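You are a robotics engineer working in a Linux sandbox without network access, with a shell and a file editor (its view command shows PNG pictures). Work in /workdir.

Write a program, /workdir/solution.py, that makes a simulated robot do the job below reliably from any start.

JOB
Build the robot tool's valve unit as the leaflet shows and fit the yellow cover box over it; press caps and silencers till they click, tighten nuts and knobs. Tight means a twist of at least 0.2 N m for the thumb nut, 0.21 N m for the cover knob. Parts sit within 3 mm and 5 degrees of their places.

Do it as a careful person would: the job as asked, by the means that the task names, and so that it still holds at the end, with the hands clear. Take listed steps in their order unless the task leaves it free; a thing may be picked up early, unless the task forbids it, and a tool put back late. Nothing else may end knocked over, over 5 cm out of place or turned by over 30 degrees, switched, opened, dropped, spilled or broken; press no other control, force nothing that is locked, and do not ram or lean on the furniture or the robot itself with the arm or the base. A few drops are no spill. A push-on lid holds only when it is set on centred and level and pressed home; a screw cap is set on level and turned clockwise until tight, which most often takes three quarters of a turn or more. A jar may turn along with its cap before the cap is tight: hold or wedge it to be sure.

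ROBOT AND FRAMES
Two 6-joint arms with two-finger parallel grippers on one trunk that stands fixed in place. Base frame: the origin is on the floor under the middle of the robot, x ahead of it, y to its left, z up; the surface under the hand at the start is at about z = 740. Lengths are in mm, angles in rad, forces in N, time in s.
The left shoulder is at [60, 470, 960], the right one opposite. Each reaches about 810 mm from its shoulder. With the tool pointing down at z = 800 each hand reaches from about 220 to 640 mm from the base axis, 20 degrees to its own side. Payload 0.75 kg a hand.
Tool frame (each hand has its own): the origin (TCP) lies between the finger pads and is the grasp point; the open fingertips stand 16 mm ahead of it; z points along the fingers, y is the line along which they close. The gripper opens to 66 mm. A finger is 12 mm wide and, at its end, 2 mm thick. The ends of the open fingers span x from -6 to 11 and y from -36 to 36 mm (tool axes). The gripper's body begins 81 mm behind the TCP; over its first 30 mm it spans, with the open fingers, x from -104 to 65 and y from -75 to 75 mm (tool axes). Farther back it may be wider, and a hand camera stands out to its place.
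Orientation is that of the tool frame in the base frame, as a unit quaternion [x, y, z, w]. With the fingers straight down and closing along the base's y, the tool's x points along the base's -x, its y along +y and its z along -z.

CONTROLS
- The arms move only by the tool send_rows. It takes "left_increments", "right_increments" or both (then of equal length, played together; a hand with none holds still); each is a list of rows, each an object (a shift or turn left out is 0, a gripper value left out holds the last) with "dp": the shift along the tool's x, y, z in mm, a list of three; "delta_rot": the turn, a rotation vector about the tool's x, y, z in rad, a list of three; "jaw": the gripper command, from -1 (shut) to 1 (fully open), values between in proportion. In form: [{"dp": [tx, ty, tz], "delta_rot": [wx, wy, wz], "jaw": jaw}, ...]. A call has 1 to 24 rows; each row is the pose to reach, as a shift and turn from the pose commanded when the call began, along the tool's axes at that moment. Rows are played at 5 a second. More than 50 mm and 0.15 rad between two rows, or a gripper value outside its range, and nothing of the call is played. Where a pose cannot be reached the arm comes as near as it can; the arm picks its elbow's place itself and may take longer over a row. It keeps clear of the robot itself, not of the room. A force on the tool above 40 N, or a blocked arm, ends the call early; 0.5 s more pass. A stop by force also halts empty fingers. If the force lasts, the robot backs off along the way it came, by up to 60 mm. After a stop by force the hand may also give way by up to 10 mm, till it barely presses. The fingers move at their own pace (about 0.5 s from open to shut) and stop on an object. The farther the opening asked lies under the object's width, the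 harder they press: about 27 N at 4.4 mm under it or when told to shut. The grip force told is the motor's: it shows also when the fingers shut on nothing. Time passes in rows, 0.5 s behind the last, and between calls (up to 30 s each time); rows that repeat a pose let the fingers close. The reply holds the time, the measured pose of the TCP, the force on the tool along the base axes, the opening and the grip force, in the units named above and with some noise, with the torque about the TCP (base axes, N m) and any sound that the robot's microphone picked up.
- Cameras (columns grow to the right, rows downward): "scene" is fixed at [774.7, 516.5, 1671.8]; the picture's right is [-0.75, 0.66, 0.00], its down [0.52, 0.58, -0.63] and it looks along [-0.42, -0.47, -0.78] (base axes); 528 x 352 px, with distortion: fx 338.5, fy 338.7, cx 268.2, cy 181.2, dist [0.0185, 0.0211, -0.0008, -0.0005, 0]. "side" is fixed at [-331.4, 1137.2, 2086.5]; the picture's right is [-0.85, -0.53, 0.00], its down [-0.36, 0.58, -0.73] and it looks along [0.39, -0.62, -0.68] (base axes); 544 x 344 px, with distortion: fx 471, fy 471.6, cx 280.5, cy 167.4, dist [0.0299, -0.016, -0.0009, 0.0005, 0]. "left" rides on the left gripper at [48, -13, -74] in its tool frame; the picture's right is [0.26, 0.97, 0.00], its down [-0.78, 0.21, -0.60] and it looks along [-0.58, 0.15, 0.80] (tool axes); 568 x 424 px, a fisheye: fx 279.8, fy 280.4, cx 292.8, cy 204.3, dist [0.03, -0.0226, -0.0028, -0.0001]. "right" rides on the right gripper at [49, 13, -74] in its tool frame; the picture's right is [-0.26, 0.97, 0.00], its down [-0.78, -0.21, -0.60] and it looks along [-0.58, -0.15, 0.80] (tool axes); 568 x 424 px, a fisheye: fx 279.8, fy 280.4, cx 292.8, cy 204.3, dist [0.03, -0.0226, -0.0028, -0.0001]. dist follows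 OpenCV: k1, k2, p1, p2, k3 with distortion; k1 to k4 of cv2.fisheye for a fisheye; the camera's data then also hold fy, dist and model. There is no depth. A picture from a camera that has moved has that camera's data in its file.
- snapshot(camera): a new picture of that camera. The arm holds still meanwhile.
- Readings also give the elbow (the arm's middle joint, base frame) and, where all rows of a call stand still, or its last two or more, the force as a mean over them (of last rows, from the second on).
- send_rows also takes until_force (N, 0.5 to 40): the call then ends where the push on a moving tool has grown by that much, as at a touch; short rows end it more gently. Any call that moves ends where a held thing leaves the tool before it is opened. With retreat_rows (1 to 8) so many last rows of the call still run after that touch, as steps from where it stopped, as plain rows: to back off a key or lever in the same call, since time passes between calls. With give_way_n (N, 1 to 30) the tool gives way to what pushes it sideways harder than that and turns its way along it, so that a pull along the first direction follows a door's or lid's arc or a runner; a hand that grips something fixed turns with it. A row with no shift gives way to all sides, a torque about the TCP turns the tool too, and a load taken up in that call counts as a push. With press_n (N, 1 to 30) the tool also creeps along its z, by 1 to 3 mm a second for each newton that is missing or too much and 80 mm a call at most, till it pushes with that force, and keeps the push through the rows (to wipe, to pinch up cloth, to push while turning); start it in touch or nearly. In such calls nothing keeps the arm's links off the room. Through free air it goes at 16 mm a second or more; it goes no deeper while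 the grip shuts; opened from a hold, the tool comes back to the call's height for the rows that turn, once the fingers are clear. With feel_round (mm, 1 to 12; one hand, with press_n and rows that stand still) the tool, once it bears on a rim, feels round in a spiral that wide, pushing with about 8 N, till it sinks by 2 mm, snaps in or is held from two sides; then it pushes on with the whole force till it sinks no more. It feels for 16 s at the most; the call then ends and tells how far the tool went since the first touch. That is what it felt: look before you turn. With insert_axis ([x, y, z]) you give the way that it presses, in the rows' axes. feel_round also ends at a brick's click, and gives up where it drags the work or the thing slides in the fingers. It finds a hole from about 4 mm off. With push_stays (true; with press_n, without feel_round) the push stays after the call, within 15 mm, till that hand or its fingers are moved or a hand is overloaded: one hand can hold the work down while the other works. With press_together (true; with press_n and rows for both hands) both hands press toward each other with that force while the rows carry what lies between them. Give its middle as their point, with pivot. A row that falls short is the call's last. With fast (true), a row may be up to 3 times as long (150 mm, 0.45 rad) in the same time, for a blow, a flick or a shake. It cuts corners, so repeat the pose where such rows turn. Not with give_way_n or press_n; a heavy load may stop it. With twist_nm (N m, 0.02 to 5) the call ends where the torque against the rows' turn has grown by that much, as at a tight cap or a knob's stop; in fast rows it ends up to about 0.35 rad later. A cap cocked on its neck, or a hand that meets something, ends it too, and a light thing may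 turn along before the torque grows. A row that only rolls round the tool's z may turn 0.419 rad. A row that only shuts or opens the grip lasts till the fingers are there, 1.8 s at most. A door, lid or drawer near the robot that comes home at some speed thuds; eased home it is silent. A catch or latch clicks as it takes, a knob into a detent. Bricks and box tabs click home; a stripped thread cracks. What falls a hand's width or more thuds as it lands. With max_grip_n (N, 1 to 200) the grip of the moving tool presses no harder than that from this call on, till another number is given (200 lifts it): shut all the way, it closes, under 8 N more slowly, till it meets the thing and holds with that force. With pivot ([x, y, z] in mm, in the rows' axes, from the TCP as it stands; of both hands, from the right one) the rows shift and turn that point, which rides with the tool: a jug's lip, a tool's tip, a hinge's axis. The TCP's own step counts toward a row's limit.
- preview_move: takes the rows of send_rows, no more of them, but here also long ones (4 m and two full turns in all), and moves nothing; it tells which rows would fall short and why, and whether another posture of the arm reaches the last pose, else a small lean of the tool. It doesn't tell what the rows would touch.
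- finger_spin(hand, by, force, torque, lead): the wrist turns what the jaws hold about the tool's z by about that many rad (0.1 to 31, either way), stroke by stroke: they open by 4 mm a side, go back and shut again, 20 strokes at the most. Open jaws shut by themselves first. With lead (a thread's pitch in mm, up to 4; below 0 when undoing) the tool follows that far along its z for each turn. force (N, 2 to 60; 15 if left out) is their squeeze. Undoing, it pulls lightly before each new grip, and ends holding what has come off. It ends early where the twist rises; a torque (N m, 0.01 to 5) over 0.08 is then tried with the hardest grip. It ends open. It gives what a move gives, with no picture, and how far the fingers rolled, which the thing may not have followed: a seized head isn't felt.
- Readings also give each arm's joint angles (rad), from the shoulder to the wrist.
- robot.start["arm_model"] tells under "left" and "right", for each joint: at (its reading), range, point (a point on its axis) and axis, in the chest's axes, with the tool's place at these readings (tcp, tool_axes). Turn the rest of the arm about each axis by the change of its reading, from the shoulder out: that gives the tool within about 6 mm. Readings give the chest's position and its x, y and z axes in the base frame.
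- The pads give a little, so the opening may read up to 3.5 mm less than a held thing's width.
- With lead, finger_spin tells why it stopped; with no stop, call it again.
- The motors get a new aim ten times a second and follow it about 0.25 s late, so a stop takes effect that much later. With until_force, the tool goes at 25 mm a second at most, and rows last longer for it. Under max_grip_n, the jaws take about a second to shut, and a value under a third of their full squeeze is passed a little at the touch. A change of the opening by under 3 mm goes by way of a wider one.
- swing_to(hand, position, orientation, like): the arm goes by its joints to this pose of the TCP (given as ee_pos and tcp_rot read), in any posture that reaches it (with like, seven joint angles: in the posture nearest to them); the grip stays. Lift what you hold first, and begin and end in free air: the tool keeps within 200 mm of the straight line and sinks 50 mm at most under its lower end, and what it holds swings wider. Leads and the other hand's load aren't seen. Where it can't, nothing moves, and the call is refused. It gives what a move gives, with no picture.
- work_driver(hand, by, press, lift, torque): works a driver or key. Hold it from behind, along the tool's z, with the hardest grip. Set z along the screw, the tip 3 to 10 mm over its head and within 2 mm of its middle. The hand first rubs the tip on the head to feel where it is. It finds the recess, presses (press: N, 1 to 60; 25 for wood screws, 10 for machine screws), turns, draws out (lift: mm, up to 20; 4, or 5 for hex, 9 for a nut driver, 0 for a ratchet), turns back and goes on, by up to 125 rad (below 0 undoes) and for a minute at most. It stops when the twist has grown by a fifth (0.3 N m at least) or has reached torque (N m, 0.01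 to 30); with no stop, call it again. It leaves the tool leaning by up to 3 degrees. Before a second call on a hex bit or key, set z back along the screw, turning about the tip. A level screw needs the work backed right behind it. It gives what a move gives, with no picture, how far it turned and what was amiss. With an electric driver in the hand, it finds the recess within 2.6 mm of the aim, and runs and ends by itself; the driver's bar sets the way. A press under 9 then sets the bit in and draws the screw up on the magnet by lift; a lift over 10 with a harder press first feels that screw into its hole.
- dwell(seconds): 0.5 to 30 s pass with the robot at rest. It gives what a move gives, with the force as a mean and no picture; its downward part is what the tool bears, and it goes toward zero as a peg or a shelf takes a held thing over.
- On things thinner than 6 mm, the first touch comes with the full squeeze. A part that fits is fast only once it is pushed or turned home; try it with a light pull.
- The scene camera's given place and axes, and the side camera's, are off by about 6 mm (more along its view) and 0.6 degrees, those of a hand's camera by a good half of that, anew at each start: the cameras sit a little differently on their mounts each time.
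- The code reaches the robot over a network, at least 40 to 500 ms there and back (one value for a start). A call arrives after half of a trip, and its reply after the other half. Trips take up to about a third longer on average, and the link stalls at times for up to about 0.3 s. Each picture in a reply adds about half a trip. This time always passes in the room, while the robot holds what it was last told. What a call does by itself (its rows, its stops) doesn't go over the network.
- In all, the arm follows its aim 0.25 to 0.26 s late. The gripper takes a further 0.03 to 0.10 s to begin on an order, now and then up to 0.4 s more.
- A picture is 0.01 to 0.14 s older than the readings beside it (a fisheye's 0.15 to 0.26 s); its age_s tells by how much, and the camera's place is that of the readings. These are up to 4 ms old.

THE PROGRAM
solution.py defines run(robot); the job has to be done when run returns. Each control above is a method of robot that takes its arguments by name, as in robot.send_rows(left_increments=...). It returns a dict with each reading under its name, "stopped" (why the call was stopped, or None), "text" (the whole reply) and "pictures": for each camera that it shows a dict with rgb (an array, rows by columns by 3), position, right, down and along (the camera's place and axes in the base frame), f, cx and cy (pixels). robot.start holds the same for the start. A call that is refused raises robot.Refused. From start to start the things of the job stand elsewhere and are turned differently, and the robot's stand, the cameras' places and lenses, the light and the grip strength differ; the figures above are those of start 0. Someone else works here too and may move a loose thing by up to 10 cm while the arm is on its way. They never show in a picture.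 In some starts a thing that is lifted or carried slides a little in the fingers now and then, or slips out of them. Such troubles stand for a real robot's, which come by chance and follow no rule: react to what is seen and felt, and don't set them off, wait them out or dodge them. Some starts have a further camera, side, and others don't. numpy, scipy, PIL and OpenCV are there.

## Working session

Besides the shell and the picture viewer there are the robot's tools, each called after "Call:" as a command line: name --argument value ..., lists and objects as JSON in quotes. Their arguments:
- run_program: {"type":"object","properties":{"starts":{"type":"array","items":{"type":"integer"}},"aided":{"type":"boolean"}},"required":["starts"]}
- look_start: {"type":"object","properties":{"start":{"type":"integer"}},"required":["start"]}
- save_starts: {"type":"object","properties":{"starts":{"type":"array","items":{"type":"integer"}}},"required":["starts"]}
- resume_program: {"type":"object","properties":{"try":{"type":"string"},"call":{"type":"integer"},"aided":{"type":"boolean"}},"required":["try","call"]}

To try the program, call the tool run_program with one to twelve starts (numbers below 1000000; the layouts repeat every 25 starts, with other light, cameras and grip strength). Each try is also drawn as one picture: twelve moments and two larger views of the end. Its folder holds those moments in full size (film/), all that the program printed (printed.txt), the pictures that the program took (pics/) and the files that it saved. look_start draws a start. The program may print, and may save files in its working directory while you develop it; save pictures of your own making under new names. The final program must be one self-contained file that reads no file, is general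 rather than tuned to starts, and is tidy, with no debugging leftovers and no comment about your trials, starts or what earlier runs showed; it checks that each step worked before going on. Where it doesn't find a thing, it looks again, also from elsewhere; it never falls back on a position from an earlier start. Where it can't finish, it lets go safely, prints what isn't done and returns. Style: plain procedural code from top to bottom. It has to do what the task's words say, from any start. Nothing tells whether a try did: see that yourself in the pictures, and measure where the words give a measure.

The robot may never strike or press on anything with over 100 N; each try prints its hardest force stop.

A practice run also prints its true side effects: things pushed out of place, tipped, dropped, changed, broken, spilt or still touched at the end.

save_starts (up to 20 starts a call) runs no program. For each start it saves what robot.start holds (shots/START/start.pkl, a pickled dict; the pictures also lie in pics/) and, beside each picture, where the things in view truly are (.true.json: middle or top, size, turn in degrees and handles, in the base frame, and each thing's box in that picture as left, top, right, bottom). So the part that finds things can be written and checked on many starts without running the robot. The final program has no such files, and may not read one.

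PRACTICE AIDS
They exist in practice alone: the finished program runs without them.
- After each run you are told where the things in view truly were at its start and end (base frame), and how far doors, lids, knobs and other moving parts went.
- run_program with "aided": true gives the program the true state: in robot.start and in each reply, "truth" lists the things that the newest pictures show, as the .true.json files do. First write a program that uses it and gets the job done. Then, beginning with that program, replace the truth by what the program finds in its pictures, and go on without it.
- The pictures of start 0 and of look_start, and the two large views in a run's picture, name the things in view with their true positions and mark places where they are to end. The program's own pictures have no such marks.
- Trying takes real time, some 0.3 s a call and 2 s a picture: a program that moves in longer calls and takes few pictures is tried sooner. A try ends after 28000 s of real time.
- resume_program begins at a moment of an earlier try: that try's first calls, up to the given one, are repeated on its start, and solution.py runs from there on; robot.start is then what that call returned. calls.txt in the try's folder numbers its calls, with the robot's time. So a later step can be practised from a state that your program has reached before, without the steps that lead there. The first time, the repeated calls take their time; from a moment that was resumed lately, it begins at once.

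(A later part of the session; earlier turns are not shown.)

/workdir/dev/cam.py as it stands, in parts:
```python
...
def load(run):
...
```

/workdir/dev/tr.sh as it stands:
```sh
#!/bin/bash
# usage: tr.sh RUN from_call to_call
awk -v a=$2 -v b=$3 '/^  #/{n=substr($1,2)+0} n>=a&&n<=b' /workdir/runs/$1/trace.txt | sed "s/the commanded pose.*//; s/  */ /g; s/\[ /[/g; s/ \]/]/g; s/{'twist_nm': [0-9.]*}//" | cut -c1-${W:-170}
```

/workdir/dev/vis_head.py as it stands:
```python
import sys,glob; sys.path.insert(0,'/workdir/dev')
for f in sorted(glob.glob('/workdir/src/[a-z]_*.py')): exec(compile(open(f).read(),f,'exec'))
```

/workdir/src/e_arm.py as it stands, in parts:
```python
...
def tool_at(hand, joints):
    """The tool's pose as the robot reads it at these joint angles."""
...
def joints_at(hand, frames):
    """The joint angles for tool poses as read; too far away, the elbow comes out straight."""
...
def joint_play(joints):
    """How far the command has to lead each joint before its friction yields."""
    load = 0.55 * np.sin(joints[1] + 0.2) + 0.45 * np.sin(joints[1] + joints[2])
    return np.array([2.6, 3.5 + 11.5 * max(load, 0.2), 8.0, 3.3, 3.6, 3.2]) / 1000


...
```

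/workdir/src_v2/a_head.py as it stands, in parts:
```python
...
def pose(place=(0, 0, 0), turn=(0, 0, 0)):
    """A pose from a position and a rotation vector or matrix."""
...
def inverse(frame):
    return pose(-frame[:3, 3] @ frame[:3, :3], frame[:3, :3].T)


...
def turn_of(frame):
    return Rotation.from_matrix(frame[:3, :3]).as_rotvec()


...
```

```bash
cd /workdir && cat > dev/t59.py <<'EOF'
exec(open('/workdir/dev/vis_head.py').read())
from scipy.optimize import least_squares
F=lambda v:' '.join('%5.1f'%x for x in v)
for run in sys.argv[1:]:
    log=pickle.load(open(f'runs/{run}/log.pkl','rb'))[1:]
    Qc=np.array([l[1] for l in log]); C=tool_at('left',Qc); Q=np.array([l[2] for l in log])
    prev=np.vstack([Q[:1],Q[:-1]]); side=np.sign(Q-prev); side[1::4]=side[0::4]
    A=tool_at('left',Q+side*np.array([joint_play(q) for q in Q]))
    def res(e):
        T=pose(e[:3],e[3:6])@C
        return np.c_[(A-T)[:,:3,3],np.array([turn_of(a@inverse(t)) for a,t in zip(A,T)])*300]
    e=least_squares(lambda e:res(e)[4:].ravel(),np.zeros(6),x_scale=[1,1,1,.003,.003,.003]).x
    r=res(e); print(run,'std',F(r[4:].std(0)))
    for i in range(4,len(log),4):
        d=(C[i]-C[i-1])[:3,3]
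        print('%3d'%i,'pos',F(C[i][:3,3]),'move',F(d),'|arrive',F(r[i]),'|+',F(r[i+2][:3]),'|-',F(r[i+3][:3]))
EOF
python dev/t59.py 017_start102 017_start107
```

```text
017_start102 std   1.1   1.3   1.6   2.6   1.4   0.9
  4 pos 370.1 393.2 950.5 move -38.6 -60.4  -6.0 |arrive   0.0  -0.8   1.0  -3.7  -0.2   0.5 |+  -1.1  -2.3   1.6 |-  -0.2  -2.9  -0.1
  8 pos 455.9 213.6 946.5 move  75.4 -160.9 -19.8 |arrive  -1.4  -2.4   0.8  -0.6   0.6  -1.8 |+   0.7  -0.2  -0.1 |-  -1.4  -1.1  -0.2
 12 pos 455.1  53.9 954.3 move  -0.9 -135.6 -16.0 |arrive  -0.7  -1.3  -2.2   1.5   1.0  -0.8 |+   1.4   1.5  -4.2 |-  -1.1  -5.4  -3.0
 16 pos 448.4 215.6 943.8 move   4.8 184.7 -33.6 |arrive   0.2  -1.0  -1.0  -0.5   2.9   0.1 |+  -0.8  -0.7   0.9 |-  -1.1  -1.9   0.2
 20 pos 426.7 408.6 959.6 move -27.1 212.5 -10.9 |arrive  -0.5  -1.3   0.9  -4.6   1.0   0.1 |+  -0.4   0.3   0.9 |-  -1.0   0.8  -0.9
 24 pos 392.5 196.8 967.7 move -47.1 -198.4 -16.6 |arrive  -1.4   0.2  -0.6  -0.3  -0.4  -0.9 |+  -0.0   0.5   0.5 |-  -0.8  -0.1  -0.4
 28 pos 437.7 368.0 939.6 move  43.3 191.3 -53.6 |arrive   1.6  -1.8   2.7  -3.0  -0.7   0.6 |+   0.0  -0.3   1.4 |-   0.3  -2.3   1.1
 32 pos 281.2 410.2 973.1 move -166.7  62.6  12.8 |arrive  -0.6  -0.4   1.0  -2.8  -0.7  -0.9 |+  -1.4   0.4   1.1 |-  -0.5   0.8   2.4
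 36 pos 333.3  13.4 962.0 move  43.8 -379.6 -27.2 |arrive  -0.5  -0.3  -0.8   0.8  -0.5   0.3 |+   2.6   3.1  -0.1 |-  -1.6   1.5  -3.2
 40 pos 299.1 179.0 974.7 move -18.4 186.5 -12.0 |arrive   0.1  -0.2   0.9   1.2  -2.0   1.0 |+   1.0   0.1   2.4 |-  -0.4   0.2   0.8
 44 pos 266.4 297.5 976.0 move -28.7 139.0 -22.5 |arrive   0.7   0.3   2.3  -1.7  -2.9   0.3 |+  -0.4   0.4   2.4 |-   0.2   1.1   2.5
 48 pos 431.7  32.2 968.4 move 169.9 -245.3 -22.5 |arrive   0.1   1.2  -0.9   2.3   1.1  -0.2 |+   1.0   1.5  -1.1 |-  -0.0  -0.8  -1.6
 52 pos 276.3 391.8 938.2 move -146.7 381.2 -61.9 |arrive   0.7  -0.1   1.6  -4.2  -2.5   0.0 |+   0.4  -1.1   1.8 |-  -0.7  -0.3   2.7
 56 pos 369.5 -54.3 961.7 move  82.9 -428.7   7.6 |arrive  -0.6   0.9  -2.3   4.5   0.8  -0.7 |+   0.8   3.6  -0.6 |-  -2.9  -0.0  -1.1
 60 pos 430.0 147.4 973.4 move  75.7 222.1 -20.9 |arrive   1.0  -0.2   0.3   0.5   0.8  -0.1 |+   0.3   1.9  -0.7 |-  -0.6  -1.5  -1.1
 64 pos 348.9 217.1 939.8 move -75.5  93.1 -60.9 |arrive  -0.6  -0.2   1.8  -0.1   0.7  -1.3 |+   0.2   0.4   1.2 |-   1.6   0.1   0.0
 68 pos 326.8 -74.6 942.9 move -22.6 -269.1 -18.1 |arrive  -0.2   0.5  -2.4   4.7  -2.2  -0.8 |+   4.0   3.2  -2.4 |-  -1.5  -0.9  -4.3
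 72 pos 293.5 113.3 951.0 move -14.9 207.9 -20.7 |arrive  -0.1  -0.2  -0.2   1.7  -2.6   1.1 |+   0.8   1.5   2.3 |-  -0.3  -0.1  -2.4
 76 pos 412.5 400.6 966.3 move 127.6 309.3  -7.8 |arrive  -0.1  -0.7  -0.8  -3.6   1.3  -0.2 |+  -1.0   1.7  -0.8 |-   2.2   0.4   0.9
 80 pos 341.4 237.6 978.6 move -81.6 -144.5  -9.3 |arrive  -0.1   1.3   1.0  -0.1  -0.7  -0.9 |+  -0.1   0.9   1.3 |-  -0.2  -1.0   1.1
 84 pos 457.4 250.1 975.9 move 120.0  34.4 -23.0 |arrive  -0.8   1.2   1.4  -1.0   1.7   0.3 |+  -0.9   0.6   1.1 |-   0.7  -1.0   0.2
 88 pos 280.0 182.8 940.6 move -177.9 -43.9 -59.5 |arrive   2.5  -0.1   0.8  -1.0  -2.1   0.2 |+   1.4   0.7   1.1 |-  -1.4   0.4  -0.9
 92 pos 450.7  -3.5 949.6 move 172.8 -164.8 -12.5 |arrive   0.7   1.5  -2.0   3.4   1.5  -0.6 |+   3.1   2.5  -1.0 |-   0.5  -0.8  -5.1
 96 pos 361.4 484.3 961.3 move -78.8 510.1 -21.6 |arrive  -0.4  -0.4  -0.8  -4.8  -0.9   1.0 |+  -2.6  -0.4  -2.1 |-  -0.3  -1.3  -0.8
100 pos 340.3 125.2 977.0 move -35.3 -343.8  -3.6 |arrive   1.3   1.1   1.0  -1.4  -1.2   0.2 |+  -0.1   2.0  -0.5 |-   0.2   0.8  -0.7
017_start107 std   1.6   1.8   2.0   2.6   1.2   0.9
  4 pos 370.1 393.2 950.5 move -38.6 -60.4  -6.0 |arrive   0.7  -1.4   1.3  -2.7  -1.6  -0.0 |+  -1.3  -0.1   0.8 |-   0.8  -0.4  -1.5
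  8 pos 455.9 213.6 946.5 move  75.4 -160.9 -19.8 |arrive   2.0  -2.3   1.3   0.1   0.5  -0.7 |+   0.6   0.9  -0.7 |-  -0.5  -1.5  -1.1
 12 pos 455.1  53.9 954.3 move  -0.9 -135.6 -16.0 |arrive  -1.2  -2.9  -2.8   2.8   2.0  -2.4 |+   1.4   0.5  -2.2 |-  -3.3  -3.2  -2.9
 16 pos 448.4 215.6 943.8 move   4.8 184.7 -33.6 |arrive   1.2   0.9  -0.3   0.1   2.8   0.6 |+   1.2   0.6   1.2 |-   1.0  -1.4   3.9
 20 pos 426.7 408.6 959.6 move -27.1 212.5 -10.9 |arrive  -1.9   0.2   2.4  -3.7   1.2   0.4 |+  -1.8  -1.0   2.2 |-  -1.2  -0.5   2.2
 24 pos 392.5 196.8 967.7 move -47.1 -198.4 -16.6 |arrive  -2.7   1.5   2.7  -1.9   0.2  -1.0 |+  -1.5   3.4   0.8 |-  -0.2   1.6   0.4
 28 pos 437.7 368.0 939.6 move  43.3 191.3 -53.6 |arrive   3.4  -1.8   3.0  -2.7  -2.2  -0.2 |+  -1.3  -3.1   0.4 |-  -1.1  -3.6  -0.2
 32 pos 281.2 410.2 973.1 move -166.7  62.6  12.8 |arrive  -0.4  -0.8   1.0  -2.9  -0.8  -0.7 |+   0.5   0.5  -0.6 |-  -1.5  -0.4   2.0
 36 pos 333.3  13.4 962.0 move  43.8 -379.6 -27.2 |arrive  -1.5   2.9  -1.2   1.6  -0.6  -0.7 |+  -1.4   4.6  -3.2 |-   0.5   1.8  -4.5
 40 pos 299.1 179.0 974.7 move -18.4 186.5 -12.0 |arrive   0.5   0.3   1.3   0.1  -1.7  -0.5 |+   0.3  -0.5  -0.0 |-   1.7  -1.8   2.7
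 44 pos 266.4 297.5 976.0 move -28.7 139.0 -22.5 |arrive   0.2   0.8   0.7  -0.8  -0.5   0.7 |+   0.1   2.2   1.5 |-   0.2   0.9   3.2
 48 pos 431.7  32.2 968.4 move 169.9 -245.3 -22.5 |arrive   0.3   1.9  -0.5   2.9   0.1  -0.7 |+   1.7   3.6   0.8 |-  -1.9  -1.6  -3.6
 52 pos 276.3 391.8 938.2 move -146.7 381.2 -61.9 |arrive  -0.3  -1.6   0.7  -2.8  -1.4  -0.9 |+  -2.0  -1.4   1.8 |-  -1.9  -1.2   3.6
 56 pos 369.5 -54.3 961.7 move  82.9 -428.7   7.6 |arrive  -2.0  -0.3  -1.6   4.2   1.9  -0.9 |+   3.2   1.8  -0.5 |-  -3.1  -0.7  -4.9
 60 pos 430.0 147.4 973.4 move  75.7 222.1 -20.9 |arrive  -0.7   2.2  -1.4   1.7   0.8  -0.4 |+   1.3   2.0   1.2 |-   0.3  -1.1  -0.3
 64 pos 348.9 217.1 939.8 move -75.5  93.1 -60.9 |arrive   1.1   1.1  -0.6   0.8  -0.1   1.1 |+   1.8  -0.5   1.4 |-  -0.9  -4.3   0.5
 68 pos 326.8 -74.6 942.9 move -22.6 -269.1 -18.1 |arrive  -0.1  -2.5  -1.3   3.0  -1.1  -0.8 |+   6.1   2.4  -3.4 |-  -1.8  -4.0  -4.4
 72 pos 293.5 113.3 951.0 move -14.9 207.9 -20.7 |arrive   0.1  -0.8  -0.4   0.9  -0.6   1.2 |+   0.1   1.0   1.3 |-  -0.8   2.2   1.4
 76 pos 412.5 400.6 966.3 move 127.6 309.3  -7.8 |arrive  -1.5  -0.4  -2.0  -4.8   2.4   0.5 |+  -1.7  -0.9   2.2 |-  -1.2  -1.8   2.0
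 80 pos 341.4 237.6 978.6 move -81.6 -144.5  -9.3 |arrive   0.4  -0.7   1.3  -0.7  -1.3  -0.2 |+   2.5  -0.3   1.2 |-   1.6   0.2   0.8
 84 pos 457.4 250.1 975.9 move 120.0  34.4 -23.0 |arrive  -1.1   2.1   0.4  -1.0   0.6   1.6 |+   1.1   2.6  -1.9 |-  -0.1  -0.2  -1.8
 88 pos 280.0 182.8 940.6 move -177.9 -43.9 -59.5 |arrive   1.8   0.2   1.5  -1.0  -0.6  -0.4 |+   0.2   1.6   1.3 |-   0.5   1.3  -0.6
 92 pos 450.7  -3.5 949.6 move 172.8 -164.8 -12.5 |arrive   2.0   0.7  -1.5   2.0  -0.7   0.8 |+   3.5   2.2  -1.7 |-   0.5  -1.8  -4.0
 96 pos 361.4 484.3 961.3 move -78.8 510.1 -21.6 |arrive  -0.9  -1.4  -2.5  -4.3  -0.3   0.5 |+  -1.9  -2.3  -3.7 |-  -1.7  -2.3  -2.9
100 pos 340.3 125.2 977.0 move -35.3 -343.8  -3.6 |arrive  -0.6   1.7   2.1   0.4   1.1  -0.1 |+   1.3   3.1   3.5 |-   1.9   3.0  -0.9
```

```bash
cd /workdir && cat > dev/t60.py <<'EOF'
exec(open('/workdir/dev/vis_head.py').read())
from scipy.optimize import least_squares
F=lambda v:' '.join('%4.0f'%x for x in v)
def loads(Q):
    s1=np.sin(Q[:,1]+.2); s2=np.sin(Q[:,1]+Q[:,2]); T=tool_at('left',Q); out=np.c_[np.cos(Q[:,0]),np.sin(Q[:,0])]; s3=(T[:,:2,2]*out).sum(1)
    return s1,s2,s3
for run in sys.argv[1:]:
    log=pickle.load(open(f'runs/{run}/log.pkl','rb'))[1:]
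    Qc=np.array([l[1] for l in log]); C=tool_at('left',Qc); Q=np.array([l[2] for l in log])
    prev=np.vstack([Q[:1],Q[:-1]]); side=np.sign(Q-prev); side[1::4]=side[0::4]
    s1,s2,s3=loads(Q); P=np.array([joint_play(q) for q in Q])
    def res(e,cart=True):
        S=np.zeros_like(Q); S[:,1]=e[6]*s1+e[7]*s2+e[8]*s3; S[:,2]=e[9]*s2+e[10]*s3; S[:,4]=e[11]*s3
        A=Q+side*P*e[12:18]+S/1000; T=pose(e[:3],e[3:6])@C
        if not cart: return (joints_at('left',T)-A)*1000
        A=tool_at('left',A)
        return np.c_[(A-T)[:,:3,3],np.array([turn_of(a@inverse(t)) for a,t in zip(A,T)])*600]
    use=np.arange(len(Q))>=4
    e=least_squares(lambda e:res(e)[use].ravel(),np.r_[np.zeros(12),np.ones(6)],x_scale=[1,1,1,.003,.003,.003]+[5]*6+[.3]*6).x
    r=res(e); print(run,'sag',e[6:12].round(1),'play',e[12:].round(2),'std',r[use].std(0).round(2),[r[4+k::4,:3].std().round(2) for k in range(4)])
    j=res(e,False)
    for i in range(4,44,4): print('%3d'%i,'|arrive',r[i].round(1),F(j[i]),'|+',r[i+2][:3].round(1),'|-',r[i+3][:3].round(1))
EOF
python dev/t60.py 017_start102 017_start107
```

```text
017_start102 sag [-14.9  -9.3   0.9  -5.9  -6.3  -5.8] play [0.53 1.11 0.95 0.93 0.5  0.81] std [1.   1.   1.01 1.73 1.64 1.65] [np.float64(0.85), np.float64(0.83), np.float64(1.07), np.float64(1.19)]
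  4 |arrive [-0.3  0.4 -0.2 -1.  -0.3  2.1]   -2    2   -3    2    2    1 |+ [-1.6 -1.7  0.8] |- [-1.  -1.6 -0.4]
  8 |arrive [-1.7 -1.4  0.3  1.   0.7 -3.1]    5    1   -1   -1   -2   -0 |+ [ 0.5 -0.4 -0.2] |- [-1.5 -0.2  0.7]
 12 |arrive [-0.9 -0.8 -0.9 -2.2  2.6 -1.6]    0    2   -6    6    4    1 |+ [ 0.1  0.9 -2.7] |- [-1.7 -4.1  0.5]
 16 |arrive [ 0.2 -0.9 -0.9  2.7  2.5 -0.4]    3   -5    6   -5   -3    7 |+ [-0.2 -0.4 -0.3] |- [-0.6 -1.1  0.1]
 20 |arrive [ 0.2 -0.7  0.9 -0.4  0.2 -0.8]    2    0    3   -0   -3    2 |+ [0.7 1.5 0.2] |- [-0.2  2.  -1.2]
 24 |arrive [-0.4  0.5 -2.2  2.  -2.4  0. ]    2    1   -8   -4    9   -1 |+ [ 0.3  0.2 -1. ] |- [-0.4  0.3 -0.9]
 28 |arrive [ 1.5 -1.4  2.1 -0.2 -3.5  0.2]    3    0    7   -1   -1    4 |+ [0.1 0.4 1. ] |- [ 0.  -1.   1.4]
 32 |arrive [-0.5  0.2  0.1  0.6  1.8 -1.2]   -0   -0    1    0   -3   -3 |+ [-1.   0.4 -0. ] |- [-0.2  1.2  1.2]
 36 |arrive [-0.8 -0.4 -0.6 -2.5  3.7  1.3]   -1   -0    0    7    1    1 |+ [1.3 1.4 0. ] |- [-1.5  1.4 -1.3]
 40 |arrive [-0.2 -1.   0.1  2.4 -2.   1.7]    6   -2    3   -8   -1   12 |+ [ 1.  -1.1  0.8] |- [ 0.  -0.1 -0.1]
017_start107 sag [-15.3  -6.8   4.9  -7.1 -12.4  -1.8] play [0.27 1.13 0.84 0.92 0.64 1.03] std [1.42 1.39 1.32 1.85 2.02 1.58] [np.float64(1.2), np.float64(1.1), np.float64(1.53), np.float64(1.59)]
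  4 |arrive [-0.2  0.4 -0.2  0.6 -2.4  1.3]   -0    3   -4   -1    5    2 |+ [-2.1  0.6 -0.1] |- [-0.3  1.4 -2.1]
  8 |arrive [ 1.6 -0.8  0.6  2.2  0.6 -0. ]    1   -8   15   -3  -10    2 |+ [ 0.2  0.5 -0.8] |- [-0.6 -0.2 -0.3]
 12 |arrive [-1.5 -1.8 -1.9  0.8  4.8 -3.9]    2   -7    9    6   -4   -7 |+ [-0.3 -0.2 -0.6] |- [-3.8 -1.5  0.3]
 16 |arrive [ 1.4  0.7  0.3  3.3  1.4 -0.1]   -1   -4    9   -8   -7    7 |+ [1.7 0.6 0.3] |- [ 1.6 -0.2  3.7]
 20 |arrive [-0.8  0.9  2.8  0.7  0.2 -0.3]   -2    6    4   -4  -10    4 |+ [-0.4  0.2  1.8] |- [-0.3  1.2  1.9]
 24 |arrive [-1.9  2.3  0.7 -1.  -0.4 -0.2]   -3   10  -11    2    1   -5 |+ [-1.3  2.9 -0.5] |- [ 0.3  2.3 -0.3]
 28 |arrive [ 2.8 -1.3  2.   0.3 -5.7 -1. ]    3   -2   10   -2    1    2 |+ [-1.4 -2.5  0. ] |- [-1.5 -1.9 -0.1]
 32 |arrive [ 0.1 -0.1  0.5 -0.2  0.9  0.2]   -0   -1    2    1   -3   -1 |+ [ 0.9  0.5 -1.5] |- [-1.3  0.4  0.8]
 36 |arrive [-1.6  2.8 -1.6 -0.4  3.3  0.3]   -1    9  -18    4    7    3 |+ [-3.1  2.5 -3. ] |- [ 0.8  1.7 -2.7]
 40 |arrive [ 0.3 -1.2  1.1 -0.2 -2.3 -2. ]    3   -1    4   -3   -1    0 |+ [ 0.2 -2.2 -1.3] |- [ 2.4 -2.1  1.8]
```

```bash
cd /workdir && W=250 dev/tr.sh 016_start101 284 306 | cut -c1-220; echo; W=200 dev/tr.sh 016_start107 672 700 | tail -32
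```

```text
 #284 t=671 l 4 seat_part/come_down [421.1 18.6 855.9] off [1.3 -0.4 4.7] 0.5 deg F [9. -13. 16.] Tz 0.04 w 23.2 g 33.1 
 #285 t=674 l 6 seat_part/lower [420.7 18.6 848.1] off [0.9 -0.4 2.4] 0.5 deg F [-0. 1. 17.] Tz -0.01 w 21.3 g 32.9 
 left [0.87 -0.42 7.8]
 #286 t=680 l 24 screw_down/stroke [399.4 20.1 836.2] off [-21.7 0.1 -11.9] 175.6 deg F [-1. 0. 1.] Tz 0.02 w 19.8 g 32.9  stopped in row 20 (left hand): the torque grew by the amount asked; 
 #287 t=681 l 3 screw_down/is_fast [400.8 18.5 846.4] off [1.4 -1.6 7.2] 1.0 deg F [1. -1. -7.] Tz 0.0 w 19.8 g 32.8 
 pulled up by 10.2
 #288 t=684 l 8 screw_down/turn_back [417.8 18. 850.2] off [-2. -1. -5.8] 0.6 deg F [19. -26. -2.] Tz -0.02 w 19.8 g 33.2 {'fast': True} 
 #289 t=685 l 2 put/seat_part [423.2 19.6 863.7] off [2.6 0.7 3.4] 0.3 deg F [4. -8. -5.] Tz -0.02 w 19.8 g 32.8 
 #290 picture 45 left
 fit thumb nut 0.11 3 [-0.13 0.04 -0.16 0.03 -0.05 -0.01] [0.75 0.56 0.94 1.18 2.87 1.2]
 fit thumb nut 0.10 3 [-2.72 -0.09 -1.64 -0.03 -0.8 0.03] [1.9 0.83 2.95 1.98 9.66 1.99]
 fixture 0.71 340 [-0.64 -0.16 -0.44 -0.01 0.03 0.02] [0.4 0.36 0.24 0.11 0.1 0.08]
 #291 t=688 l 5 seat_part/come_down [418.1 18.7 851.4] off [-1.8 -0. 0.] 0.4 deg F [4. -6. 4.] Tz 0.01 w 19.8 g 33.2 
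 #292 t=690 l 4 seat_part/come_down [420.6 18.6 852.8] off [0.7 -0.2 1.4] 0.4 deg F [-1. -0. 5.] Tz 0.03 w 19.8 g 33.3 
 #293 t=691 l 4 seat_part/come_down [419.4 17.6 851.1] off [-0.4 -1.1 -0.3] 0.4 deg F [5. -5. 3.] Tz -0.01 w 19.8 g 33.0 
 #294 t=693 l 4 seat_part/come_down [419.6 19. 851.1] off [-0.2 0.2 -0.2] 0.3 deg F [5. -6. 4.] Tz -0.01 w 19.8 g 33.0 
 #295 t=695 l 4 seat_part/lower [419.2 19.2 843.6] off [-0.6 0.5 -2.3] 0.2 deg F [5. -6. 7.] Tz 0.02 w 19.8 g 32.9 
 left [-0.57 0.46 3.15]
 #296 t=701 l 24 screw_down/stroke [421. 26. 843.] off [-0.2 6.3 -0.6] 151.3 deg F [-8. 11. 3.] Tz 0.04 w 19.8 g 33.0  
 #297 t=706 l 22 screw_down/stroke [429.3 29.7 844.6] off [8.1 10. 1.] 31.3 deg F [4. -5. 1.] Tz 0.04 w 19.9 g 33.0  stopped in row 20 (left hand): the torque grew by the amount asked; 
 #298 t=707 l 3 screw_down/is_fast [430.1 29.8 848.4] off [0.8 0.1 0.8] 1.3 deg F [6. -7. -10.] Tz 0.13 w 19.9 g 32.7 
 pulled up by 3.8
 #299 t=709 l 15 screw_down/turn_back [447.4 32.8 851.3] off [27.6 14. -0.4] 86.8 deg F [-6. 8. -4.] Tz -0.22 w 19.9 g 32.7 {'fast': True} stopped in row 4 (left hand): the arm was blocked (hand on something outside); 
 #300 t=711 l 19 put/seat_part [429.9 28.7 845.4] off [9.4 9.8 -14.9] 75.4 deg F [-9. 12. -3.] Tz -0.05 w 19.9 g 33.4 stopped in row 7 (left hand): the arm was blocked (hand on something outside); 
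 #301 picture 46 left
 fit thumb nut 0.07 2 [0. 0.05 -0.02 0.02 0.02 -0.01] [0.82 0.6 1.07 1.19 2.96 1.2]
 fit thumb nut 0.13 3 [2.5 0.11 0.55 0.05 -0.67 -0.04] [1.44 0.75 2.55 1.96 8.44 1.99]
 fixture 0.58 123 [-0.19 -0.46 -0.8 0.13 0.06 0.11] [0.32 0.43 0.51 0.13 0.17 0.13]
 #302 t=714 l 20 seat_part/come_down [430. 29.1 846.3] off [8.2 10.5 -4.7] 74.9 deg F [2. -3. 1.] Tz 0.1 w 19.9 g 32.9 stopped in row 6 (left hand): the arm was blocked (hand on something outside); 
 #303 t=716 l 20 seat_part/come_down [430.2 29.5 848.] off [8.4 10.9 -3.] 75.5 deg F [1. -2. 1.] Tz 0.14 w 19.9 g 32.7 stopped in row 5 (left hand): the arm was blocked (hand on something outside); 
 #304 t=718 l 20 seat_part/come_down [430.1 29.6 849.3] off [8.3 11.1 -1.7] 76.1 deg F [0. -1. 0.] Tz 0.18 w 19.9 g 32.8 stopped in row 5 (left hand): the arm was blocked (hand on something outside); 
 #305 t=721 l 20 seat_part/come_down [423.2 21.2 849.1] off [1.4 2.6 -1.9] 28.1 deg F [-0. -0. 0.] Tz 0.02 w 19.9 g 33.5 left hand out of reach, approached as far as the arm can: row 12 (row 12: joint 6 at its end (1 is 

 #672 t=1324 r 5 seat_part/come_down [394.5 -200.1 880.5] off [-9.6 -2.3 14.5] 1.5 deg F [12. 7. -6.] Tz -0.11 w 23.4 g 27.0 right hand out of reach, approached as far as the arm can: row 1 (row 1: jo
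 #673 t=1325 r 5 seat_part/come_down [393.9 -200.5 882.8] off [-10.2 -2.7 16.8] 1.4 deg F [23. 14. -4.] Tz 0.04 w 23.4 g 26.9 right hand out of reach, approached as far as the arm can: row 1 (row 1: j
 #674 t=1326 r 6 seat_part/come_down [390.6 -202.6 890.2] off [-13.5 -4.8 24.2] 1.3 deg F [21. 13. -6.] Tz 0.03 w 23.4 g 26.6 right hand out of reach, approached as far as the arm can: row 1 (row 1: j
 #675 t=1327 r 7 seat_part/come_down [385.6 -204.5 899.7] off [-18.5 -6.7 33.7] 1.3 deg F [20. 12. -6.] Tz -0.01 w 23.4 g 26.7 right hand out of reach, approached as far as the arm can: row 1 (row 1: 
 #676 t=1328 r 17 seat_part/lower [385. -204.8 902.] off [-19.1 -7.1 44.5] 1.2 deg F [20. 13. -5.] Tz 0.02 w 23.4 g 26.7 right hand out of reach, approached as far as the arm can: row 1 (row 1: joint 
 left [-19.06 -7.09 70.5]
 #677 t=1329 r 6 put/seat_part [374.7 -209.2 936.5] off [-30.5 -11.7 62.4] 2.6 deg F [20. 12. -3.] Tz 0.04 w 23.4 g 27.0 right hand out of reach, approached as far as the arm can: row 2 (row 2: joint 
 #678 picture 92 right
 fit coil 0.94 47 [0.01 0.02 0.02 -0.04 0.07 -0.05] [0.26 0.19 0.44 1.09 0.8 0.97]
 fixture 0.73 149 [0.07 -0.48 0.75 0.02 0.02 0.05] [0.86 1.07 0.8 0.24 0.2 0.19]
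 #679 t=1330 r 15 seat_part/come_down [369.9 -212.2 945.6] off [-35.3 -15.8 79.4] 2.6 deg F [19. 12. -4.] Tz 0.03 w 23.4 g 27.6 right hand out of reach, approached as far as the arm can: row 1 (row 1:
 #680 t=1331 r 15 seat_part/come_down [365.5 -214.4 954.5] off [-39.8 -18. 88.2] 2.7 deg F [20. 11. -2.] Tz 0.07 w 23.4 g 26.8 right hand out of reach, approached as far as the arm can: row 1 (row 1: 
 #681 t=1332 r 18 seat_part/come_down [361.1 -216.6 963.] off [-44.1 -20.2 96.7] 3.4 deg F [18. 10. -2.] Tz 0.13 w 23.4 g 27.1 right hand out of reach, approached as far as the arm can: row 1 (row 1: 
 #682 t=1333 r 19 seat_part/come_down [357.3 -218.4 971.8] off [-47.9 -21.9 105.6] 3.6 deg F [17. 9. -2.] Tz -0.07 w 23.4 g 27.0 right hand out of reach, approached as far as the arm can: row 1 (row 1
 #683 t=1334 r 21 seat_part/come_down [351.5 -221.5 981.8] off [-53.7 -25. 115.5] 4.0 deg F [17. 10. -1.] Tz -0.01 w 23.4 g 27.2 right hand out of reach, approached as far as the arm can: row 1 (row 1
 #684 t=1335 r 24 seat_part/lower [350.6 -221.7 983.3] off [-54.6 -25.2 125.5] 4.0 deg F [16. 8. -2.] Tz -0.02 w 23.4 g 26.5 right hand out of reach, approached as far as the arm can: row 1 (row 1: jo
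 #685 t=1340 r 22 seat_part/lower [356.2 -217.1 932.6] off [-49. -20.7 74.8] 5.5 deg F [3. 2. 4.] Tz 0.04 w 23.4 g 26.3 
 left [-49.03 -20.65 100.84]
 #686 t=1342 r 11 put/seat_part [354.3 -220.2 954.8] off [-50.9 -22.6 80.7] 5.8 deg F [-14. -7. -2.] Tz -0.11 w 23.4 g 26.6 
 #687 picture 93 right
 fit coil 0.76 40 [-0.57 0.16 0.31 0.03 0.05 0.05] [0.48 0.21 0.71 1.09 0.91 0.99]
 fixture 0.72 192 [0.08 -0.49 0.66 -0. -0.1 0.04] [0.92 0.96 0.69 0.2 0.19 0.18]
 #688 t=1344 r 18 seat_part/come_down [321.1 -237.9 1024.5] off [-84.5 -38.2 157.6] 6.2 deg F [-12. -8. -4.] Tz -0.08 w 23.4 g 27.0 right hand out of reach, approached as far as the arm can: row 4 (ro
 #689 t=1345 r 24 seat_part/come_down [321. -238.2 1025.3] off [-84.6 -38.5 158.4] 5.8 deg F [-7. -4. -4.] Tz -0.11 w 23.4 g 26.7 right hand out of reach, approached as far as the arm can: row 1 (row 
 #690 t=1347 r 7 seat_part/come_down [323.5 -236. 956.3] off [-82.1 -36.3 89.4] 6.4 deg F [2. 1. 4.] Tz 0.07 w 23.4 g 27.2 
 #691 t=1350 r 22 seat_part/come_down [300.7 -247.4 1034.1] off [-104.9 -47.7 167.3] 5.5 deg F [-11. -6. -3.] Tz -0.12 w 23.4 g 26.8 right hand out of reach, approached as far as the arm can: row 10 (
 #692 t=1351 r 24 seat_part/come_down [300.6 -247.6 1034.6] off [-105. -47.9 167.8] 5.4 deg F [-4. -2. -3.] Tz -0.09 w 23.4 g 27.4 right hand out of reach, approached as far as the arm can: row 1 (row
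 #693 t=1354 r 11 seat_part/come_down [302.9 -245.4 918.8] off [-102.7 -45.7 51.9] 5.0 deg F [1. 0. 4.] Tz 0.01 w 23.4 g 27.3 
 #694 t=1359 r 22 seat_part/come_down [303.3 -251.9 909.7] off [-102.2 -52.2 42.9] 4.9 deg F [1. 3. 3.] Tz 0.03 w 23.4 g 27.4 
 #695 t=1363 r 20 seat_part/lower [299.3 -255. 890.2] off [-106.3 -55.4 31.8] 6.9 deg F [-0. 0. 3.] Tz 0.05 w 23.4 g 27.4 
 left [-106.26 -55.35 57.82]
```

```bash
cd /workdir && grep -n "plan clamp bar" runs/016_start107/trace.txt; awk '/== plan clamp bar/{f++} f==1' runs/016_start107/trace.txt | grep -v "come_down" | sed "s/  */ /g; s/\[ /[/g" | cut -c1-150 | head -60
```

```text
426:== plan clamp bar right cost 3.9 final w 18 tilt 24>24 [252. 135. 752.] [ 365. -152.  816.] 34.0 28.0 stroke 0
494:== plan clamp bar left cost inf final w 18 tilt 21>45 [ 367. -149.  843.] [ 364. -157.  819.] 27.0 0.0 stroke 0
507:== plan clamp bar right cost 3.9 final w 18 tilt 24>24 [252. 135. 752.] [ 365. -152.  816.] 34.0 28.0 stroke 0
== plan clamp bar right cost 3.9 final w 18 tilt 24>24 [252. 135. 752.] [365. -152. 816.] 34.0 28.0 stroke 0
 #290 t=534 r 19 pick/travel [273. 100.1 842.9] off [-1.3 -0.8 -1.1] 0.8 deg F [1. 4. 4.] Tz 0.13 w 63.9 g 0.0 
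 #291 picture 55 right
 fit clamp bar 0.89 82 [-2.75 3.98 0.26 0.01 0. 0.11] [0.47 0.86 0.85 0.36 0.38 0.15]
 support 2.82 5742.0
 #297 t=544 r 3 make_move/pick [249.8 135.6 769.9] off [-0.5 -1.6 -0.6] 0.3 deg F [-9. -19. 4.] Tz 0.13 w 34.1 g 0.1 
 #298 t=545 r 1 make_move/pick [250.1 136.1 769.9] off [-0.2 -1.1 -0.6] 0.3 deg F [-3. -7. 4.] Tz 0.14 w 34.1 g 0.0 
 #299 t=546 r 1 ke_move/pick/set_fingers [251. 136.3 770.2] off [0.8 -0.9 -0.3] 0.3 deg F [-10. -22. 4.] Tz -0.07 w 17.4 g 26.8 
 #300 t=548 r 3 pick/rise [251.3 132.9 791.6] off [0.3 -3.4 -8.6] 1.3 deg F [3. 6. -10.] Tz -0.13 w 17.4 g 27.3 
 #301 t=553 r 21 put/travel [365.3 -158.6 874. ] off [0.1 -4.4 0.3] 1.1 deg F [1. 0. 2.] Tz 0.16 w 17.4 g 26.8 
 #302 t=554 r 2 put/seat_part [369.4 -157.1 862.1] off [4.2 -3. 1.1] 0.7 deg F [-7. -7. 0.] Tz 0.08 w 17.4 g 26.8 
 #303 picture 56 right
 fit clamp bar 0.82 62 [0.2 0.57 0.74 -0.1 -1.2 -0.08] [0.94 0.3 0.91 1.07 0.61 0.52]
 fixture 0.73 242 [-0.19 0.84 -0.23 -0.07 -0. 0.06] [0.38 0.38 0.45 0.16 0.12 0.12]
 #309 t=563 r 5 seat_part/lower [367.1 -152. 850.8] off [1.7 1.2 6.3] 0.7 deg F [4. 2. 14.] Tz 0.18 w 17.4 g 26.9 
 left [1.67 1.24 16.66]
 #310 t=564 r 2 put/seat_part [365.7 -152.9 861.8] off [-0. 1.2 -0. ] 0.1 deg F [0. 1. -11.] Tz -0.16 w 17.4 g 27.0 
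 #311 picture 57 right
 fit clamp bar 0.82 60 [0.09 0.63 0.56 -0.21 -1.68 -0.32] [0.93 0.22 0.76 1.05 0.48 0.51]
 fixture 0.72 245 [-0.26 -0.09 0.08 -0.07 0.05 0.01] [0.37 0.41 0.44 0.17 0.12 0.12]
 #314 t=570 r 5 seat_part/lower [366.9 -152.6 850.7] off [1.4 1.6 6.1] 0.9 deg F [-2. -3. 18.] Tz -0.02 w 17.4 g 27.0 
 left [1.45 1.59 16.47]
 #315 t=570 r 2 put/seat_part [366. -154.1 860.1] off [0.3 -0.1 -1.5] 0.2 deg F [1. -0. -10.] Tz -0.15 w 17.4 g 26.7 
 #316 picture 58 right
 fit clamp bar 0.84 62 [0.01 0.66 0.39 -0.22 -2.05 -0.34] [0.93 0.24 0.8 1.06 0.52 0.51]
 fixture 0.72 239 [-0.1 -0.12 -0.06 -0.07 0.05 0.01] [0.36 0.42 0.45 0.18 0.12 0.13]
 #319 t=575 r 5 seat_part/lower [368.2 -154.8 850.7] off [1.1 -0.7 6.4] 0.7 deg F [-6. -7. 17.] Tz -0.17 w 17.4 g 27.1 
 left [1.13 -0.7 16.84]
 #320 t=576 r 2 put/seat_part [366.5 -154.6 860.9] off [0.7 -0.7 -0.6] 0.3 deg F [3. 1. -9.] Tz -0.15 w 17.4 g 26.9 
 #321 picture 59 right
 fit clamp bar 0.86 65 [0.01 0.64 0.4 -0.19 -2.45 -0.2 ] [0.94 0.27 0.85 1.07 0.57 0.51]
 fixture 0.72 245 [-0.14 0.1 0.18 -0.08 0.03 -0.01] [0.37 0.43 0.44 0.18 0.12 0.13]
 #325 t=583 r 6 seat_part/lower [364.6 -152.4 850.7] off [0.5 1.4 6.2] 0.7 deg F [-6. -5. 12.] Tz -0.18 w 17.4 g 27.0 
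 left [0.5 1.44 16.55]
 #326 t=584 r 2 put/seat_part [365.7 -155.1 860.5] off [-0.1 -1.3 -1. ] 0.3 deg F [2. 1. -10.] Tz -0.16 w 17.4 g 26.7 
 #327 picture 60 right
 fit clamp bar 0.91 71 [-0.16 0.78 -0.01 -0.08 -2.58 -0.18] [0.91 0.15 0.64 1.06 0.36 0.49]
 fixture 0.71 237 [-0.19 0.04 0.27 -0.05 0.03 -0.01] [0.36 0.43 0.45 0.18 0.12 0.13]
 #331 t=591 r 6 seat_part/lower [367.4 -150.7 850.6] off [1.7 1.6 6.4] 0.7 deg F [-5. -4. 14.] Tz -0.13 w 17.4 g 27.5 
 left [1.69 1.65 16.76]
 #332 t=592 r 2 put/seat_part [366.9 -152.4 860.8] off [1. 1.4 -0.3] 0.3 deg F [-0. 1. -11.] Tz -0.15 w 17.4 g 26.8 
 #333 picture 61 right
 fit clamp bar 0.84 64 [-0.11 0.71 0.13 -0.08 -2.88 -0.17] [0.93 0.23 0.78 1.06 0.51 0.49]
 fixture 0.71 240 [-0.31 -0.12 0.14 -0.06 0.05 -0.01] [0.36 0.42 0.46 0.18 0.12 0.13]
 #335 t=596 r 6 seat_part/lower [368.1 -154.2 850.7] off [2.6 1.3 6.5] 0.8 deg F [-4. -5. 16.] Tz 0.0 w 17.4 g 27.7 
 left [2.62 1.27 16.89]
 #336 t=597 r 2 put/rise [370.2 -153.3 872.8] off [2. 0.9 -1. ] 0.3 deg F [0. 1. -10.] Tz -0.14 w 17.4 g 26.6 
```

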